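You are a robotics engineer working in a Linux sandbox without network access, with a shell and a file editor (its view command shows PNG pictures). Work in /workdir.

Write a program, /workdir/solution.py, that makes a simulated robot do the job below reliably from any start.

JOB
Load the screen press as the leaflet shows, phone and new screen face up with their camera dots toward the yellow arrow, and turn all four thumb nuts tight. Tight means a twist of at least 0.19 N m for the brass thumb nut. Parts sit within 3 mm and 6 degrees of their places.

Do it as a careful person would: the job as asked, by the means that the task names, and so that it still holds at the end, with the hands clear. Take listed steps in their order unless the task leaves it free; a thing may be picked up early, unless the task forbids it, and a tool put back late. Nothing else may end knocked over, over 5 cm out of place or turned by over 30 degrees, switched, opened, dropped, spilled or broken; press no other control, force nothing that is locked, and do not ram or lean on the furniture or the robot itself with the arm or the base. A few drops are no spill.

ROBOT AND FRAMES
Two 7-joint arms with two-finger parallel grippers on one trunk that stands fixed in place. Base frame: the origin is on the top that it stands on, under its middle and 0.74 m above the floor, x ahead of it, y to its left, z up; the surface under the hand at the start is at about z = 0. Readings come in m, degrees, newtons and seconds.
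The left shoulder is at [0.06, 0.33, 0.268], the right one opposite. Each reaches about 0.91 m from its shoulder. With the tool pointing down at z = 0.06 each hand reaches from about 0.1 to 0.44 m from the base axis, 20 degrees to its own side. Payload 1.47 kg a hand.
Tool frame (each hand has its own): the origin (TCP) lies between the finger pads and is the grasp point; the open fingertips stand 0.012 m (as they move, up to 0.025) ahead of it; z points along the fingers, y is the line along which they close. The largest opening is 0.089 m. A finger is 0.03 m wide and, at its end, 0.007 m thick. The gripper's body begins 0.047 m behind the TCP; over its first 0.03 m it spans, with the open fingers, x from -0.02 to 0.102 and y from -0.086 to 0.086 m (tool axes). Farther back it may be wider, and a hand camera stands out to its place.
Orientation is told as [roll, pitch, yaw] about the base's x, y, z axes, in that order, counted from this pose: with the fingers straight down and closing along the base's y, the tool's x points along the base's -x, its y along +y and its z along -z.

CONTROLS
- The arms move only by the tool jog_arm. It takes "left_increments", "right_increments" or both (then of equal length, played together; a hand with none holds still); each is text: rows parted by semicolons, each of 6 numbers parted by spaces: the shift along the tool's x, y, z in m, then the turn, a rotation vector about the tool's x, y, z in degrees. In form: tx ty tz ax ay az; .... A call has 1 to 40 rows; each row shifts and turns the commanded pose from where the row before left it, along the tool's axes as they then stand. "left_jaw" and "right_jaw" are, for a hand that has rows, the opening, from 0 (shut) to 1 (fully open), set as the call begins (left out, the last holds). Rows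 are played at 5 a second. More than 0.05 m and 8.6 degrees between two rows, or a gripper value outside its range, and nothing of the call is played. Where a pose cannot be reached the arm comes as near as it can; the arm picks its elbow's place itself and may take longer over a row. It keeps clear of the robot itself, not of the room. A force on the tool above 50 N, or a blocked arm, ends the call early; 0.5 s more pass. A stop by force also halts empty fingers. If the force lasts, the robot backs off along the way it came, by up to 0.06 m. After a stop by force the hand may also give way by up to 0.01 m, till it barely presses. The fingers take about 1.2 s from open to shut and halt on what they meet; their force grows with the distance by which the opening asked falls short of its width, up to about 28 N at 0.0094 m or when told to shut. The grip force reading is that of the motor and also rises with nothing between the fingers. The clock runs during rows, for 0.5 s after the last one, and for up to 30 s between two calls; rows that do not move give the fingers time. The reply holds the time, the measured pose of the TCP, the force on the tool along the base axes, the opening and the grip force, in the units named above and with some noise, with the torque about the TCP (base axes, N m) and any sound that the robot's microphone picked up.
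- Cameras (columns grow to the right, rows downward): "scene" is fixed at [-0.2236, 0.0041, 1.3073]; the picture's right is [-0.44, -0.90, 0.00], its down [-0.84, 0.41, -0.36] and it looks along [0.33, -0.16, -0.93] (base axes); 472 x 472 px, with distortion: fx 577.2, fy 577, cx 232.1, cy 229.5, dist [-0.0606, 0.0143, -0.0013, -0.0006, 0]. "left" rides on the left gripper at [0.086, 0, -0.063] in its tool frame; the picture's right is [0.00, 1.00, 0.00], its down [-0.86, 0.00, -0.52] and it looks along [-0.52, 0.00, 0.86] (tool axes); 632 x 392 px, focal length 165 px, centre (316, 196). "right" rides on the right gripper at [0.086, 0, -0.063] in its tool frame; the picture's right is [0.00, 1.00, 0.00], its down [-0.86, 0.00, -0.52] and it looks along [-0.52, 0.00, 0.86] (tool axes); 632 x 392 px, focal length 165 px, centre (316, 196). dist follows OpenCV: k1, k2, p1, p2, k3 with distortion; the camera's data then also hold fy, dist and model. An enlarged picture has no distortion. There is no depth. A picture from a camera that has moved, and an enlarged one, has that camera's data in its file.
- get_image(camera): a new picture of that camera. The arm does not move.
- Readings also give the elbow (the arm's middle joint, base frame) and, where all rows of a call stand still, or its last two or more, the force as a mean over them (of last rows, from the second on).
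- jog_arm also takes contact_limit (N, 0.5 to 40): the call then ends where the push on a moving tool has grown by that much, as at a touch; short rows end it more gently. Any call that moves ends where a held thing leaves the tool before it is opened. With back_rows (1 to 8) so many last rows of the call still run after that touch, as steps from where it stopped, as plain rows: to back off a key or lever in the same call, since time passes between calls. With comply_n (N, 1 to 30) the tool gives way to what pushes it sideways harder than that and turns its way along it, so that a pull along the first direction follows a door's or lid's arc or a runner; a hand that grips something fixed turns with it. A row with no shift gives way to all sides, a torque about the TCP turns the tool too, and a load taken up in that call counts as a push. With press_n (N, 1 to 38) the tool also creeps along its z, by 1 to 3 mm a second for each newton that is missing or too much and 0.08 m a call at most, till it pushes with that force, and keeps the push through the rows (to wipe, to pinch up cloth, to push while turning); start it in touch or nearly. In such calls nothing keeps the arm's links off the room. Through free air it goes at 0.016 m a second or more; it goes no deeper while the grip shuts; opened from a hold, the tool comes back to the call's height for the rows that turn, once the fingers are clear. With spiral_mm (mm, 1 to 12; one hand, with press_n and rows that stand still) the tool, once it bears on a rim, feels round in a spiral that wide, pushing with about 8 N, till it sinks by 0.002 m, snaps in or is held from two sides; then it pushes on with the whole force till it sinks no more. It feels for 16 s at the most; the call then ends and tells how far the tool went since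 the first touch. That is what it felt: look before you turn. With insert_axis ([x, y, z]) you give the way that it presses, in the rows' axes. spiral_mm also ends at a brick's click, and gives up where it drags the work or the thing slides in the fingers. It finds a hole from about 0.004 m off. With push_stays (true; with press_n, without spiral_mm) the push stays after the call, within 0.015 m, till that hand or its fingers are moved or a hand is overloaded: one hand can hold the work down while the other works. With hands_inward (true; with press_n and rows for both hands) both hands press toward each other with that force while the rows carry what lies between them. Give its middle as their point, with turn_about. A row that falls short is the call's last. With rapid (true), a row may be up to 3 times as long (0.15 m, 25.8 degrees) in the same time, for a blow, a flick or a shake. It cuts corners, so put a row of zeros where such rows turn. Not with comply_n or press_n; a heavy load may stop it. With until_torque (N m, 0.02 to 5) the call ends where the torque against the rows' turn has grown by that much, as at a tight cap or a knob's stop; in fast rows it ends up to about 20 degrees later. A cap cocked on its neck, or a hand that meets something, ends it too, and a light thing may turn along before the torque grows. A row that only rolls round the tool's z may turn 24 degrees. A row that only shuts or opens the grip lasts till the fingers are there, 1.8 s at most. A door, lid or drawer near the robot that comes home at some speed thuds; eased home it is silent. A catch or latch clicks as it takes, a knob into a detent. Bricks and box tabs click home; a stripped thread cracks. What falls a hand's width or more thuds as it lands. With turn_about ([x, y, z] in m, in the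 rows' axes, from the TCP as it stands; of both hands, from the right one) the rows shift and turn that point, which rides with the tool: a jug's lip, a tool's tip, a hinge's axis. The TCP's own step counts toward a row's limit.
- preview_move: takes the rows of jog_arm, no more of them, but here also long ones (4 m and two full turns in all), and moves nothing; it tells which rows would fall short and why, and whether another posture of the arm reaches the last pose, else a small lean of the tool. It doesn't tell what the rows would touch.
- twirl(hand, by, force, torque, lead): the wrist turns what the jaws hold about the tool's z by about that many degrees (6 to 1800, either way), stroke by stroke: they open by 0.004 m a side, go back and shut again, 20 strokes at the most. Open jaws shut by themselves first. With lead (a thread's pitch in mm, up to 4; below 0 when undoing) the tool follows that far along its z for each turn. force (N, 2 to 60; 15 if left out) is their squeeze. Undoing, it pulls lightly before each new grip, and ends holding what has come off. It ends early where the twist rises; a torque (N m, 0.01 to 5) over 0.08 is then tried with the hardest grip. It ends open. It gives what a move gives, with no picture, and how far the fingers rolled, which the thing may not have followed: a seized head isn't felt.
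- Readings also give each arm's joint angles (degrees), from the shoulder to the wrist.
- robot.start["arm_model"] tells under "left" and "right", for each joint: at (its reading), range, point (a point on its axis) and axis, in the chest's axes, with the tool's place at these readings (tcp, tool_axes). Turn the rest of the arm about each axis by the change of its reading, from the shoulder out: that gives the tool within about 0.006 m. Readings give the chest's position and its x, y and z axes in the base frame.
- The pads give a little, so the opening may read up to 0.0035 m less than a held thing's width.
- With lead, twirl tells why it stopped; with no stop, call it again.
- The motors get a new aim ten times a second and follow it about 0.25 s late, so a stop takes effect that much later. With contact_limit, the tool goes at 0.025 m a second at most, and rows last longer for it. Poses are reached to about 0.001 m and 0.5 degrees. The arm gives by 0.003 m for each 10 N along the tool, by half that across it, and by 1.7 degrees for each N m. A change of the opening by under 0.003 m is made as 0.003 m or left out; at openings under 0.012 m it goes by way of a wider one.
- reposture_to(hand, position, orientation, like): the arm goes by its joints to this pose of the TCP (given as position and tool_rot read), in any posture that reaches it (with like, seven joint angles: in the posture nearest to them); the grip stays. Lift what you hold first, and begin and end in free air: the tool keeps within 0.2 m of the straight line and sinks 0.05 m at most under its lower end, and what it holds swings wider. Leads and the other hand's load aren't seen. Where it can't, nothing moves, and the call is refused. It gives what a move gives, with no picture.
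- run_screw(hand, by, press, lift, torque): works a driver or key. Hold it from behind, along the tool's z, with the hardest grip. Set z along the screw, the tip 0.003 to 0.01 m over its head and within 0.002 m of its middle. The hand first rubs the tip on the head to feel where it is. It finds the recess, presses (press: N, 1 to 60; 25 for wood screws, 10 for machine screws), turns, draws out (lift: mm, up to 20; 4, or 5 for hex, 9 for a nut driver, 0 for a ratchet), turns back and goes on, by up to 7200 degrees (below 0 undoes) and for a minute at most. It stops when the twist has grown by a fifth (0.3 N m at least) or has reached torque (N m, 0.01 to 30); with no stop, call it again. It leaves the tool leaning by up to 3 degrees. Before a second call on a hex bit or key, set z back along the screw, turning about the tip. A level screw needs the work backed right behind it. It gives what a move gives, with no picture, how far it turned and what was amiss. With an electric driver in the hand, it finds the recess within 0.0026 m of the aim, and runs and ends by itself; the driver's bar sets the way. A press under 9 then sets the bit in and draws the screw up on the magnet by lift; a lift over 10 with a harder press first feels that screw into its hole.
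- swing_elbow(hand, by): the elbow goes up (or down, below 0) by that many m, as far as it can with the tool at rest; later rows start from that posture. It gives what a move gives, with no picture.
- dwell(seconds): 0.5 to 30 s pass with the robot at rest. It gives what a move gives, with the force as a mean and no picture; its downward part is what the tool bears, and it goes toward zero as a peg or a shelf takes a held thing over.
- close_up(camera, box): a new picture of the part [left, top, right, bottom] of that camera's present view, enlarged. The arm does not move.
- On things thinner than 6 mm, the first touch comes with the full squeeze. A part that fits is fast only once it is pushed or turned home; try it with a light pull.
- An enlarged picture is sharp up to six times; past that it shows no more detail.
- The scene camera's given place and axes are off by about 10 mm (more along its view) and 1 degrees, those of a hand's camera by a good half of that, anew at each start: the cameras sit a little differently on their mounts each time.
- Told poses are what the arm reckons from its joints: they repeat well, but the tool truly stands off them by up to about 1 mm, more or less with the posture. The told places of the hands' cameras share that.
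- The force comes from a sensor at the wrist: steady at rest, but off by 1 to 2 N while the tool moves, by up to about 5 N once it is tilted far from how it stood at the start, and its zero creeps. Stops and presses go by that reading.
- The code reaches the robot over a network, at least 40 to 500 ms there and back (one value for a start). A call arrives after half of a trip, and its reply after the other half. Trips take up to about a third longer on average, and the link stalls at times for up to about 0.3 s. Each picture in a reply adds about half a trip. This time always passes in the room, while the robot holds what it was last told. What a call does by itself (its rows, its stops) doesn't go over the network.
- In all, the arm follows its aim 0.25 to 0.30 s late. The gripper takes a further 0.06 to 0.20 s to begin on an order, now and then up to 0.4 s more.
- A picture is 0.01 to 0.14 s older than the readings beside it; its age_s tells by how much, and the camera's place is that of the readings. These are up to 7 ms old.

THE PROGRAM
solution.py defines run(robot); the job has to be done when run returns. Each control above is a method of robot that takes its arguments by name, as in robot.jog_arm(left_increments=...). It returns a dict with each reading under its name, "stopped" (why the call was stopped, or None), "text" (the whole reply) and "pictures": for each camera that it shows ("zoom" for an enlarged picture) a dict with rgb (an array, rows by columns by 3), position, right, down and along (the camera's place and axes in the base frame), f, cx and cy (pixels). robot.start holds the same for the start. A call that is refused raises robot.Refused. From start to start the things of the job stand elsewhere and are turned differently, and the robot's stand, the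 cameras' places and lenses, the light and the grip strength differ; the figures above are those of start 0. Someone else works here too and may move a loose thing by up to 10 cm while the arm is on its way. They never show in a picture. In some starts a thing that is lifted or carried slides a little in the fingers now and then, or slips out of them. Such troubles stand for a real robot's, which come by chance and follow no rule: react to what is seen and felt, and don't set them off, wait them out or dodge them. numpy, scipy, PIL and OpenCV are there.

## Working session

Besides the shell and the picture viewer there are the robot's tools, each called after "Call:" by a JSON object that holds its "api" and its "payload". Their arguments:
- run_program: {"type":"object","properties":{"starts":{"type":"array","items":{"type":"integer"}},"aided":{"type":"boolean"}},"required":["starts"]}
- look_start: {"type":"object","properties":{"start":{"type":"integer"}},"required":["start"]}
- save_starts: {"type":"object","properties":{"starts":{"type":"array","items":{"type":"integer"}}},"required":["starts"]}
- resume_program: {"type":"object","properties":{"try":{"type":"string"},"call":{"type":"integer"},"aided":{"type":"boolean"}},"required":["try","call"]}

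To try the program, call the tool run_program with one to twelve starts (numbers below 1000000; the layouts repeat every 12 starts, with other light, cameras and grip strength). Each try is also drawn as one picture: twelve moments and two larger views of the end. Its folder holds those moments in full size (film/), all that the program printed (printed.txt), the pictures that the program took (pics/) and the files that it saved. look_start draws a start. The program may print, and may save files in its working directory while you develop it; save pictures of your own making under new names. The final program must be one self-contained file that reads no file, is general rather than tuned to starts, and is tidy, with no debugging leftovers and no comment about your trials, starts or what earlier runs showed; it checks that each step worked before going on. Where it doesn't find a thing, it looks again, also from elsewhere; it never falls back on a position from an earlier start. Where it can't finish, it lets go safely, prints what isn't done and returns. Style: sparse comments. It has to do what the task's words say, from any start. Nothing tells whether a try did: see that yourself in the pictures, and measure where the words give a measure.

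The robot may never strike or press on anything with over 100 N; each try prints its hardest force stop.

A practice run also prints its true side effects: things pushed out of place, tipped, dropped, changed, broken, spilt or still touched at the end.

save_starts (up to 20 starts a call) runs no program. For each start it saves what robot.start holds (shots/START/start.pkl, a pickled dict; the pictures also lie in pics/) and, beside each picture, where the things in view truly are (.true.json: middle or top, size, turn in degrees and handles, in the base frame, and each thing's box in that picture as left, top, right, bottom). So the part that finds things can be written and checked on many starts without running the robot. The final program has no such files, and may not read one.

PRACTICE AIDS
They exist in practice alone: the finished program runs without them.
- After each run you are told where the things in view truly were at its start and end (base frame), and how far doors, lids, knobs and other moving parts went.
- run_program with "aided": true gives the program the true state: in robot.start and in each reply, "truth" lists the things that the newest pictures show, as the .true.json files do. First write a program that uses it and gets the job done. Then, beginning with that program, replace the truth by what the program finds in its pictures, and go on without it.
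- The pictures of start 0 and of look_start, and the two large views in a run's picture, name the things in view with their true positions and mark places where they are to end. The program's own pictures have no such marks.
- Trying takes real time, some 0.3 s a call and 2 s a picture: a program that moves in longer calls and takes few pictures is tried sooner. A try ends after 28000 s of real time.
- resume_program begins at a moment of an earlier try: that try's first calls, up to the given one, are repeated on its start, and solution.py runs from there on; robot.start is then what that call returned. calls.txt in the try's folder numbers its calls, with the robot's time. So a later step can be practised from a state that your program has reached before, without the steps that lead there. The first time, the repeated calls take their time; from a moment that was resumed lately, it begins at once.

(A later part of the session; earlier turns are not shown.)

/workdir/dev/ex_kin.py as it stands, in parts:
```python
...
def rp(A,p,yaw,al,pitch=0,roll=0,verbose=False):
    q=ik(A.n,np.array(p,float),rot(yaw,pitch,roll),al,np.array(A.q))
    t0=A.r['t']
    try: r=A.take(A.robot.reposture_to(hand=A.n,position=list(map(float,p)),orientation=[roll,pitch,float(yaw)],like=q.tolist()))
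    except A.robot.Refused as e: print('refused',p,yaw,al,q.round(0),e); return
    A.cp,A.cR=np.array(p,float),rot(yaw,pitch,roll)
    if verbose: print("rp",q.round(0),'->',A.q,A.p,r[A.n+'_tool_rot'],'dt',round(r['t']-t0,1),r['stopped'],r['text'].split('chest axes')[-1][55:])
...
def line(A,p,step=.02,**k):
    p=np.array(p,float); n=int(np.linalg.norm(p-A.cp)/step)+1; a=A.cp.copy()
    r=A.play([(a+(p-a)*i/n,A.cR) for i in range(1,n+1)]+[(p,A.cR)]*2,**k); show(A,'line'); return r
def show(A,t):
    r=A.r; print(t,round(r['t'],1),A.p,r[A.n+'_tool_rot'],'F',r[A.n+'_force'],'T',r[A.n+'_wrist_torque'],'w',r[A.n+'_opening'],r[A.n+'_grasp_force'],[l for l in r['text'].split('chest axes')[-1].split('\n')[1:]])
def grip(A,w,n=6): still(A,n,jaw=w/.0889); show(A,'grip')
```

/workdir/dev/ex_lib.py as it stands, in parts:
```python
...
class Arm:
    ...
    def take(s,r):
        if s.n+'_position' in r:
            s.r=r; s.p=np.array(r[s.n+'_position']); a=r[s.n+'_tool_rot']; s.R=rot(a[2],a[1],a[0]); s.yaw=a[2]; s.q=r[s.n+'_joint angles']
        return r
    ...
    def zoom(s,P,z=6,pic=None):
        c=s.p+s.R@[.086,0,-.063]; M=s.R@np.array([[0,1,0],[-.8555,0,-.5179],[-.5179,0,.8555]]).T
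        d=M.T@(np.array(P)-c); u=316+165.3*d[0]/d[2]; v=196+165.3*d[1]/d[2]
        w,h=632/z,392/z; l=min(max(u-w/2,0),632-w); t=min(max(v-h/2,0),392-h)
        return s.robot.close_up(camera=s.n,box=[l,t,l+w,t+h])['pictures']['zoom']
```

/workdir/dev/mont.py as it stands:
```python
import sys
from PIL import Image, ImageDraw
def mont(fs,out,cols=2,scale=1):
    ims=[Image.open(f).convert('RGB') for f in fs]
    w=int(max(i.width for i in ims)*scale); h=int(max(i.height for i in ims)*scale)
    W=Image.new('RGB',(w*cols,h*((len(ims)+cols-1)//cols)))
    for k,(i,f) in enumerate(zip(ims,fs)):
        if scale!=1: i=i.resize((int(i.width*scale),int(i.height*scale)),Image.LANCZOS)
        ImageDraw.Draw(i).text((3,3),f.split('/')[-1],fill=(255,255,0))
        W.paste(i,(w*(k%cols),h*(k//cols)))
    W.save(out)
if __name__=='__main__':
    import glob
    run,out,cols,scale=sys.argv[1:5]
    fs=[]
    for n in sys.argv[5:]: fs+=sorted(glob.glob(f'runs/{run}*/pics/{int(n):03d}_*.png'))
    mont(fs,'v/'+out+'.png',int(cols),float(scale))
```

Call:
{"api": "run_program", "payload": {"starts": [0], "aided": true}}

```text
start 0: the program ran to its end; ended at 116 s after 54 calls; force stops 0; side effects: none; picture: runs/009_start0/film.png
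truly, at the start (base frame, m): blue bed mat middle [0.158, -0.048, 0.015], turned -97.0 degrees; purple phone body middle [0.169, 0.041, 0.017], turned -97.0 degrees; new glass screen middle [0.204, -0.288, 0.014], turned -88.0 degrees; yellow cushion pad middle [0.207, -0.378, 0.015], turned -88.0 degrees; silver pressure plate middle [0.209, -0.468, 0.017], turned -88.0 degrees; red stop peg middle [0.144, 0.192, 0.016], turned 143.0 degrees; white spacer sleeve middle [0.41, 0.131, 0.012], turned -44.0 degrees; red stop peg middle [0.35, 0.111, 0.016], turned 143.0 degrees; white spacer sleeve middle [0.367, -0.12, 0.012], turned -63.0 degrees; red stop peg middle [0.41, 0.028, 0.016], turned -141.0 degrees; white spacer sleeve middle [0.397, -0.194, 0.012], turned 171.0 degrees; white spacer sleeve middle [0.284, 0.131, 0.012], turned 174.0 degrees; green cross bar middle [0.311, -0.332, 0.017], turned -90.0 degrees; green cross bar middle [0.353, -0.332, 0.017], turned -90.0 degrees; orange job token middle [0.187, 0.144, 0.016], turned -82.0 degrees; brass thumb nut middle [0.484, -0.336, 0.007], turned 79.0 degrees
truly, at the end (base frame, m): blue bed mat middle [0.233, -0.172, 0.018], turned -90.0 degrees; purple phone body middle [0.169, 0.041, 0.017], turned -97.0 degrees; new glass screen middle [0.204, -0.288, 0.014], turned -88.0 degrees; yellow cushion pad middle [0.207, -0.378, 0.015], turned -88.0 degrees; silver pressure plate middle [0.209, -0.468, 0.017], turned -88.0 degrees; red stop peg middle [0.144, 0.192, 0.016], turned 143.0 degrees; white spacer sleeve middle [0.42, 0.053, 0.012], turned -43.0 degrees; red stop peg middle [0.35, 0.111, 0.016], turned 143.0 degrees; white spacer sleeve middle [0.367, -0.12, 0.012], turned -63.0 degrees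; red stop peg middle [0.41, 0.028, 0.016], turned -141.0 degrees; white spacer sleeve middle [0.397, -0.194, 0.012], turned 171.0 degrees; white spacer sleeve middle [0.277, -0.221, 0.028], turned -62.0 degrees; green cross bar middle [0.277, -0.173, 0.052], turned -90.0 degrees; green cross bar middle [0.353, -0.332, 0.017], turned -90.0 degrees; orange job token middle [0.187, 0.144, 0.016], turned -82.0 degrees; brass thumb nut middle [0.171, -0.568, 0.007], turned -131.0 degrees
37] [0.0, -0.1, 180.0] F [0.0, -0.3, 0.0] T [0.05, -0.01, 0.0] w 0.0196 0.1 []
line 56.4 [ 0.2777 -0.2209  0.1207] [0.0, -0.1, 180.0] F [0.1, -0.2, -0.3] T [0.03, 0.02, 0.0] w 0.0196 0.1 []
grip 58.6 [ 0.2777 -0.2208  0.1206] [0.0, -0.1, 180.0] F [0.0, 0.1, -0.1] T [-0.02, -0.01, 0.0] w 0.0348 0.0 []
line 64.9 [0.4099 0.1311 0.0378] [-0.1, -0.1, 39.9] F [-0.2, -0.2, -0.4] T [0.03, -0.04, 0.0] w 0.0348 0.0 []
grip 67.4 [0.4099 0.1311 0.0379] [-0.1, -0.1, 39.9] F [-0.2, -0.2, -0.3] T [0.03, -0.04, 0.0] w 0.0076 0.1 []
line 69.4 [0.4096 0.1311 0.1201] [-0.2, -0.1, 39.9] F [0.0, 0.0, -0.2] T [0.0, 0.0, 0.0] w 0.0076 0.1 []
line 74.8 [ 0.2772 -0.1233  0.1023] [0.0, 0.0, 179.8] F [-0.3, -0.2, 0.1] T [0.03, -0.05, 0.0] w 0.0076 0.0 []
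line 80.7 [ 0.2774 -0.1231  0.0543] [0.0, 0.0, 179.8] F [0.0, -0.1, 0.1] T [0.02, 0.0, -0.01] w 0.0076 0.2 []
grip 82.9 [ 0.2775 -0.1231  0.0544] [0.0, 0.0, 179.8] F [0.0, -0.2, 0.2] T [0.04, 0.0, 0.0] w 0.0196 0.1 []
line 84.7 [ 0.2775 -0.1226  0.1198] [0.0, 0.0, 179.8] F [-0.2, -0.5, -0.6] T [0.06, -0.02, 0.0] w 0.0196 0.0 []
grip 86.9 [ 0.2775 -0.1227  0.1197] [0.0, 0.0, 179.8] F [0.0, -0.5, -0.3] T [0.07, 0.0, 0.0] w 0.0344 0.0 []
grip 91.7 [ 0.2999 -0.4993  0.2002] [0.1, 0.0, 179.9] F [0.3, -0.2, -0.6] T [0.04, 0.05, 0.01] w 0.0296 0.1 []
line 95.8 [ 0.3108 -0.3319  0.039 ] [0.0, -0.1, -90.1] F [-0.2, -0.5, -0.3] T [0.07, -0.02, 0.0] w 0.0296 0.1 []
grip 98.0 [ 0.3108 -0.3319  0.039 ] [0.0, -0.1, -90.1] F [0.0, -0.3, -0.4] T [0.04, -0.01, 0.0] w 0.018 16.2 []
line 100.0 [ 0.3106 -0.332   0.12  ] [0.0, -0.1, -90.1] F [0.0, -0.2, -0.8] T [0.04, -0.01, 0.0] w 0.018 16.4 []
line 103.0 [ 0.2764 -0.1738  0.0929] [0.0, -0.1, -90.1] F [-0.1, -0.3, -0.7] T [0.06, -0.01, 0.01] w 0.018 16.1 []
line 106.4 [ 0.2763 -0.1731  0.0734] [0.0, 0.0, -90.1] F [0.9, 0.6, 0.7] T [0.09, 0.1, 0.0] w 0.018 16.4 ["stopped in row 13 (right hand): the force on the tool changed by as much as was asked; the commanded pose now lies on the row's line, as far along as the tool got"]
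grip 108.4 [ 0.2767 -0.1736  0.0733] [0.0, 0.0, -90.1] F [0.2, -0.3, 0.2] T [0.05, 0.03, 0.0] w 0.0256 0.1 []
line 110.0 [ 0.2763 -0.1739  0.1203] [0.0, 0.0, -90.1] F [-0.2, -0.4, -0.2] T [0.07, -0.03, 0.01] w 0.0256 0.1 []
grip 112.6 [ 0.2763 -0.1739  0.1202] [0.0, 0.0, -90.1] F [-0.1, -0.3, -0.1] T [0.05, -0.01, 0.01] w 0.0444 0.1 []
[{'name': 'brass thumb nut', 'centre': [0.171, -0.568, 0.007], 'size': [0.027, 0.027, 0.013], 'yaw': -131.0, 'tilt': 0, 'foot_top_z': [0.0, 0.013]}]
```

View /workdir/v/a.png

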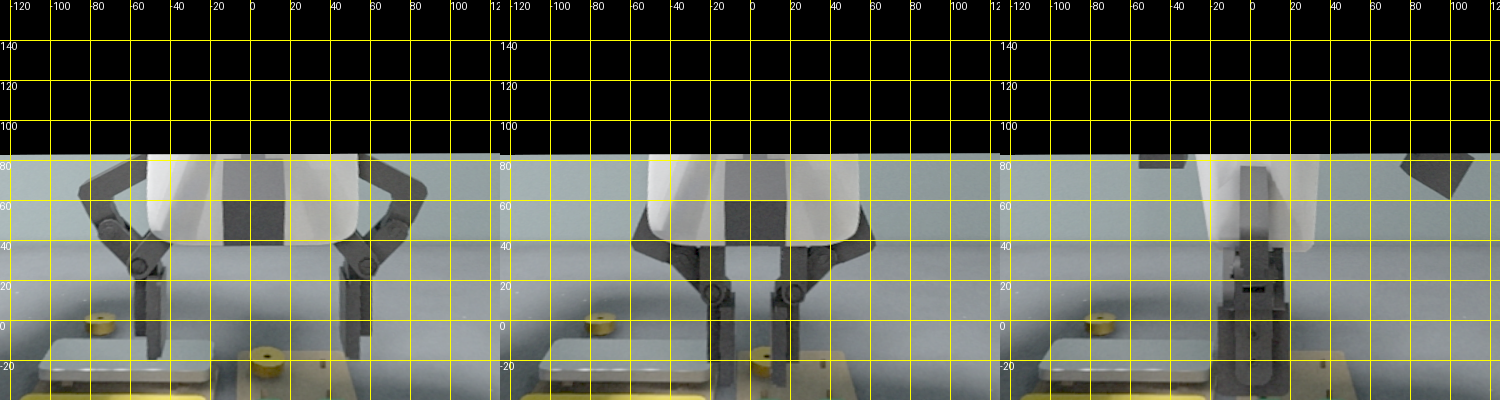

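```bash
cd /workdir; sed 's/stopped in row \([0-9]*\)[^"]*/STOP\1/' runs/009_start0/printed.txt | grep -v ^STOP | cut -c1-150 | head -16; python3 dev/mont.py 009 a 2 1 $(ls runs/009_start0/pics | grep zoom.png | cut -c1-3 | sed -n '1,8p')
```

```text
grip 6.5 [ 0.4591 -0.0597  0.2203] [0.0, 0.0, 0.0] F [0.2, 0.0, 0.2] T [0.0, 0.03, 0.0] w 0.0748 0.0 []
line 13.5 [ 0.1576 -0.0478  0.0326] [-0.1, 0.1, 173.1] F [0.0, -0.1, 0.1] T [0.02, -0.01, 0.0] w 0.0748 0.0 []
grip 15.7 [ 0.1576 -0.0478  0.0328] [-0.1, 0.1, 173.2] F [0.1, -0.2, 0.4] T [0.01, 0.01, 0.0] w 0.058 9.6 []
line 17.9 [ 0.1581 -0.0481  0.1199] [-0.1, 0.1, 173.2] F [-0.1, -0.2, -0.4] T [0.04, -0.01, 0.0] w 0.058 9.8 []
line 21.3 [ 0.2324 -0.1715  0.0496] [0.0, 0.1, -179.9] F [-0.1, -0.4, -0.2] T [0.07, -0.01, 0.0] w 0.058 9.8 []
line 23.8 [ 0.2324 -0.172   0.0377] [0.0, 0.1, -179.9] F [0.0, -0.5, 0.3] T [0.05, -0.02, 0.0] w 0.058 10.0 ["STOP9"]
grip 26.2 [ 0.2324 -0.172   0.0377] [0.0, 0.1, -179.9] F [0.2, -0.2, -0.3] T [0.03, 0.01, 0.0] w 0.0656 0.0 []
line 28.2 [ 0.2323 -0.1718  0.1199] [0.0, 0.1, -179.9] F [0.1, -0.2, -0.2] T [0.04, 0.01, 0.0] w 0.0656 0.1 []
grip 30.7 [ 0.2323 -0.1718  0.1198] [0.0, 0.1, -179.9] F [0.1, -0.4, -0.3] T [0.05, 0.01, 0.0] w 0.0356 0.0 []
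line 36.9 [0.2836 0.131  0.0379] [-0.1, 0.2, 39.9] F [-0.1, -0.4, 0.0] T [0.06, -0.01, 0.01] w 0.0356 0.0 []
grip 39.3 [0.2835 0.1311 0.0379] [-0.1, 0.2, 39.9] F [-0.2, -0.1, 0.0] T [0.01, -0.02, 0.01] w 0.014 16.7 []
line 41.4 [0.284  0.1309 0.1201] [-0.1, 0.2, 39.9] F [-0.1, -0.4, -0.1] T [0.07, -0.02, 0.0] w 0.0136 16.5 []
line 46.6 [ 0.2781 -0.2202  0.1018] [0.0, -0.1, 180.0] F [0.3, -0.1, -0.1] T [0.02, 0.04, 0.0] w 0.0136 16.4 []
line 52.5 [ 0.2778 -0.221   0.0536] [0.0, -0.1, 180.0] F [-0.2, -0.2, 0.0] T [0.04, -0.03, 0.0] w 0.0136 15.4 []
grip 54.5 [ 0.2778 -0.221   0.0537] [0.0, -0.1, 180.0] F [0.0, -0.3, 0.0] T [0.05, -0.01, 0.0] w 0.0196 0.1 []
line 56.4 [ 0.2777 -0.2209  0.1207] [0.0, -0.1, 180.0] F [0.1, -0.2, -0.3] T [0.03, 0.02, 0.0] w 0.0196 0.1 []
```

View /workdir/v/a.png

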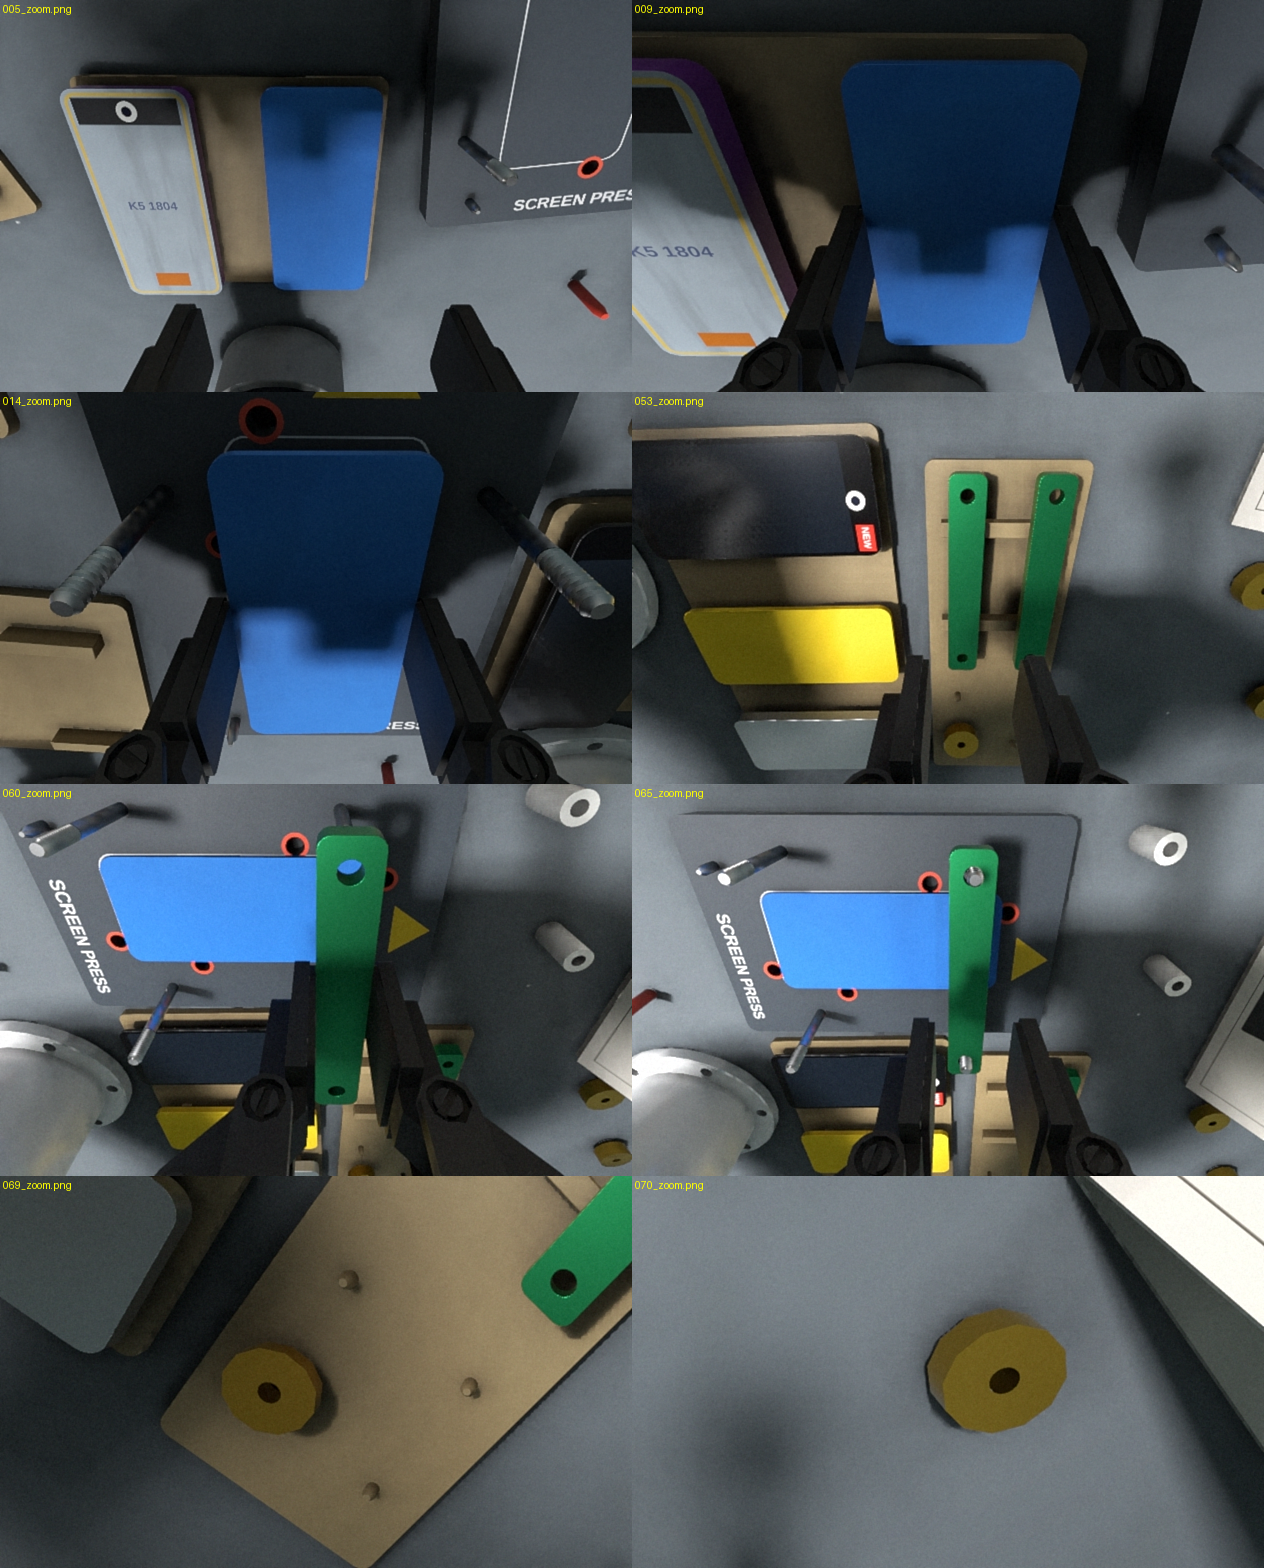

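```bash
cd /workdir; tail -14 runs/009_start0/calls.txt | tr '\n' ';'; cat dev/ex_lib.py dev/ex_kin.py > solution.py; cat >> solution.py <<'E'
def run(robot):
    L,R=Arm(robot,'left'),Arm(robot,'right')
    def PR(x,y,z): return np.array([.2317+x,-.1739+y,z])
    show(R,'start')
    for dx,dy in ((0,0),(.0005,0),(-.0005,0),(0,.0005),(0,-.0005),(0,-.001),(0,.001)):
        line(R,PR(.045+dx,dy,.076),.002); line(R,PR(.045+dx,dy,.06),.001,contact_limit=6)
        if R.p[2]<.07: break
    grip(R,.026); line(R,PR(.045,0,.12)); grip(R,.045)
    rp(R,[.171,-.568,.12],150,0); line(R,[.171,-.568,.003+.0248]); grip(R,.02); R.zoom(R.p-[0,0,.025],5); line(R,[.171,-.568,.12])
    H=PR(.045,-.049,0)
    rp(R,H+[0,0,.12],-135,0); line(R,H+[0,0,.095]); R.zoom(R.p-[0,0,.025],5); line(R,H+[0,0,.07],.001,contact_limit=4); R.zoom(R.p-[0,0,.025],5)
    for i in range(4):
        r=R.take(robot.twirl(hand='right',by=720,force=15,torque=.25,lead=1.0)); show(R,'twirl'); z=robot.get_image(camera='right'); print([t for t in z['truth'] if 'nut' in t['name']]); R.zoom(R.p-[0,0,.025],5)
    print(r['text'])
E
```

```text
41 98.0 s jog_arm;42 100.0 s jog_arm;43 101.6 s reposture_to;44 103.0 s jog_arm;45 103.1 s close_up;46 106.4 s jog_arm;47 108.4 s jog_arm;48 110.0 s jog_arm;49 110.2 s close_up;50 112.6 s jog_arm;51 115.3 s reposture_to;52 115.4 s close_up;53 115.5 s close_up;54 115.7 s get_image;
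```

Call:
{"api": "resume_program", "payload": {"try": "009_start0", "call": 46, "aided": true}}

```text
start 0: the program ran to its end; ended at 338 s after 39 calls; force stops 0; side effects: none; picture: runs/010_start0/film.png
truly, at the start (base frame, m): blue bed mat middle [0.158, -0.048, 0.015], turned -97.0 degrees; purple phone body middle [0.169, 0.041, 0.017], turned -97.0 degrees; new glass screen middle [0.204, -0.288, 0.014], turned -88.0 degrees; yellow cushion pad middle [0.207, -0.378, 0.015], turned -88.0 degrees; silver pressure plate middle [0.209, -0.468, 0.017], turned -88.0 degrees; red stop peg middle [0.144, 0.192, 0.016], turned 143.0 degrees; white spacer sleeve middle [0.41, 0.131, 0.012], turned -44.0 degrees; red stop peg middle [0.35, 0.111, 0.016], turned 143.0 degrees; white spacer sleeve middle [0.367, -0.12, 0.012], turned -63.0 degrees; red stop peg middle [0.41, 0.028, 0.016], turned -141.0 degrees; white spacer sleeve middle [0.397, -0.194, 0.012], turned 171.0 degrees; white spacer sleeve middle [0.284, 0.131, 0.012], turned 174.0 degrees; green cross bar middle [0.311, -0.332, 0.017], turned -90.0 degrees; green cross bar middle [0.353, -0.332, 0.017], turned -90.0 degrees; orange job token middle [0.187, 0.144, 0.016], turned -82.0 degrees; brass thumb nut middle [0.484, -0.336, 0.007], turned 79.0 degrees
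truly, at the end (base frame, m): blue bed mat middle [0.233, -0.172, 0.018], turned -90.0 degrees; purple phone body middle [0.169, 0.041, 0.017], turned -97.0 degrees; new glass screen middle [0.204, -0.288, 0.014], turned -88.0 degrees; yellow cushion pad middle [0.207, -0.378, 0.015], turned -88.0 degrees; silver pressure plate middle [0.209, -0.468, 0.017], turned -88.0 degrees; red stop peg middle [0.144, 0.192, 0.016], turned 143.0 degrees; white spacer sleeve middle [0.42, 0.053, 0.012], turned -43.0 degrees; red stop peg middle [0.35, 0.111, 0.016], turned 143.0 degrees; white spacer sleeve middle [0.367, -0.12, 0.012], turned -63.0 degrees; red stop peg middle [0.41, 0.028, 0.016], turned -141.0 degrees; white spacer sleeve middle [0.397, -0.194, 0.012], turned 171.0 degrees; red stop peg middle [0.068, -0.218, 0.016], turned -106.0 degrees; white spacer sleeve middle [0.277, -0.222, 0.028], turned -63.0 degrees; green cross bar middle [0.277, -0.172, 0.045], turned -91.0 degrees; green cross bar middle [0.353, -0.332, 0.017], turned -90.0 degrees; orange job token middle [0.187, 0.144, 0.016], turned -82.0 degrees
.02, 0.0] w 0.0264 16.4 []
line 147.1 [ 0.1711 -0.5677  0.1201] [0.1, -0.1, 150.1] F [0.5, -0.3, -0.8] T [0.04, 0.08, 0.01] w 0.0264 16.8 []
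line 151.1 [ 0.2761 -0.2231  0.0949] [0.0, 0.3, -135.2] F [0.3, -0.3, -0.6] T [0.04, 0.05, 0.0] w 0.0264 17.1 []
line 153.1 [ 0.2767 -0.223   0.0912] [0.0, 0.3, -135.2] F [-0.1, -0.3, 0.5] T [0.06, -0.01, 0.02] w 0.0264 17.0 ["stopped in row 6 (right hand): the force on the tool changed by as much as was asked; the commanded pose now lies on the row's line, as far along as the tool got"]
twirl 200.9 [ 0.2772 -0.2219  0.0874] [-0.3, -0.4, 44.6] F [0.0, -0.3, -0.2] T [0.05, 0.02, 0.02] w 0.04 0.1 ['fingers rolled: 720.0', 'strokes: 5']
[{'name': 'brass thumb nut', 'centre': [0.277, -0.221, 0.06], 'size': [0.027, 0.027, 0.013], 'yaw': -68.0, 'tilt': 0, 'foot_top_z': [0.053, 0.066]}]
twirl 251.3 [ 0.2769 -0.2218  0.0856] [-0.9, -0.4, 44.3] F [0.1, -0.4, 0.2] T [0.06, 0.03, 0.01] w 0.0384 0.1 ['fingers rolled: 720.0', 'strokes: 5']
[{'name': 'brass thumb nut', 'centre': [0.277, -0.221, 0.058], 'size': [0.027, 0.027, 0.013], 'yaw': -68.0, 'tilt': 0, 'foot_top_z': [0.051, 0.064]}]
twirl 302.2 [ 0.2763 -0.2224  0.0828] [-1.1, -0.3, 43.6] F [0.2, -0.3, 0.0] T [0.05, 0.03, 0.0] w 0.0384 0.0 ['fingers rolled: 720.0', 'strokes: 5']
[{'name': 'brass thumb nut', 'centre': [0.277, -0.221, 0.056], 'size': [0.027, 0.027, 0.013], 'yaw': -68.0, 'tilt': 0, 'foot_top_z': [0.049, 0.062]}]
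twirl 338.0 [ 0.2765 -0.2216  0.0825] [1.1, 0.5, -143.7] F [0.4, -0.5, 0.0] T [0.08, 0.06, 0.0] w 0.0384 0.0 ['fingers rolled: 240.0', 'strokes: 4', 'stopped: the twist at the wrist rose to the torque asked for']
[]
t: 338.0
left_position: [0.3001, 0.2001, 0.2001]
left_tool_rot: [0.0, -0.1, 150.2]
left_force: [-0.1, 0.1, -0.2]
left_mean force: [-0.08, -0.14, -0.23]
left_wrist_torque: [-0.03, -0.02, -0.01]
left_opening: 0.0344
left_grasp_force: 0.2
left_joint angles: [27.7, -39.1, 0.6, 155.3, 0.4, 63.9, -1.8]
left_elbow: [-0.068, 0.397, 0.528]
right_position: [0.2765, -0.2216, 0.0825]
right_tool_rot: [1.1, 0.5, -143.7]
right_force: [0.4, -0.5, 0.0]
right_mean force: [0.31, -0.4, -0.12]
right_wrist_torque: [0.08, 0.06, 0.0]
right_opening: 0.0384
right_grasp_force: 0.0
right_joint angles: [22.9, -32.9, 5.7, 173.2, 3.3, 39.0, -11.1]
right_elbow: [-0.0478, -0.37, 0.542]
chest position: [0.0, 0.0, 0.2679]
chest axes: [[1.0, 0.0, 0.0], [0.0, 1.0, 0.0], [0.0, 0.0, 1.0]]
fingers rolled: 240.0
strokes: 4
stopped: the twist at the wrist rose to the torque asked for
```

```bash
cd /workdir; sed 's/stopped in row \([0-9]*\)[^"]*/STOP\1/' runs/010_start0/printed.txt | grep -v ^STOP | cut -c1-150 | head -18; python3 dev/mont.py 010 a 2 1 $(ls runs/010_start0/pics | grep zoom.png | cut -c1-3 | tail -7 | sed -n '1,4p;6,7p')
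```

```text
start 106.4 [ 0.2766 -0.1733  0.0735] [0.0, 0.0, -90.1] F [0.9, 0.6, 0.7] T [0.09, 0.1, 0.0] w 0.018 16.0 ["STOP13"]
line 107.8 [ 0.2769 -0.1734  0.0751] [0.0, 0.1, -90.0] F [0.0, 4.8, -1.6] T [0.15, 0.08, 0.0] w 0.018 16.3 []
line 109.8 [ 0.2772 -0.1731  0.0736] [0.1, 0.1, -90.1] F [0.1, 3.2, 0.3] T [0.1, -0.03, -0.02] w 0.018 16.1 ["STOP7"]
line 111.2 [ 0.2773 -0.1732  0.0747] [0.0, 0.1, -90.0] F [-0.5, 5.6, -1.9] T [0.16, 0.01, 0.0] w 0.018 15.9 []
line 113.0 [ 0.2777 -0.1732  0.0734] [0.1, 0.1, -90.1] F [0.6, 3.5, 0.0] T [0.08, 0.02, -0.01] w 0.018 15.4 ["STOP6"]
line 114.4 [ 0.2769 -0.1734  0.0762] [0.1, 0.1, -90.0] F [0.9, 3.0, -0.2] T [0.15, 0.03, 0.0] w 0.018 15.8 []
line 116.4 [ 0.2764 -0.1732  0.0736] [0.1, 0.1, -90.1] F [0.7, 3.0, 0.3] T [0.14, 0.0, -0.02] w 0.018 15.6 ["STOP7"]
line 117.8 [ 0.2764 -0.1732  0.0746] [0.0, 0.1, -90.0] F [-0.4, 5.7, -2.2] T [0.17, 0.02, 0.01] w 0.018 15.9 []
line 119.5 [ 0.2769 -0.1731  0.0734] [0.0, 0.1, -90.1] F [0.3, 0.4, 0.7] T [0.11, 0.0, -0.01] w 0.018 15.4 ["STOP6"]
line 121.0 [ 0.2768 -0.1733  0.0757] [0.1, 0.2, -89.9] F [-0.3, 7.4, -2.1] T [0.16, 0.03, 0.01] w 0.018 15.8 []
line 123.0 [ 0.2773 -0.1733  0.0736] [0.3, 0.2, -89.9] F [0.5, 3.0, -0.4] T [0.07, 0.02, 0.0] w 0.018 16.5 ["STOP7"]
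line 124.4 [ 0.277  -0.1732  0.0752] [0.3, 0.4, -89.9] F [-0.3, 8.2, -3.0] T [0.19, 0.02, 0.01] w 0.018 15.7 []
line 126.5 [ 0.2774 -0.1732  0.0736] [0.5, 0.3, -89.9] F [0.5, 3.2, -0.2] T [0.04, 0.04, -0.01] w 0.018 16.5 ["STOP7"]
line 128.1 [ 0.2768 -0.1731  0.0754] [-0.2, 0.1, -89.9] F [-0.1, 0.4, -1.0] T [0.07, 0.02, -0.01] w 0.018 16.5 []
line 131.7 [ 0.2771 -0.1728  0.0659] [-0.2, -0.2, -90.0] F [0.0, 0.4, -0.1] T [0.04, -0.02, 0.01] w 0.018 15.6 ["STOP15"]
grip 133.7 [ 0.2767 -0.1737  0.0658] [0.0, 0.2, -90.0] F [0.1, 0.0, -0.1] T [0.0, 0.02, 0.01] w 0.0256 0.2 []
line 135.3 [ 0.277  -0.1743  0.1203] [0.0, 0.2, -90.0] F [0.3, -0.5, -0.1] T [0.08, 0.04, 0.02] w 0.0256 0.1 []
grip 137.8 [ 0.277  -0.1743  0.1203] [0.0, 0.2, -90.0] F [0.4, -0.5, -0.2] T [0.07, 0.05, 0.01] w 0.0444 0.2 []
```

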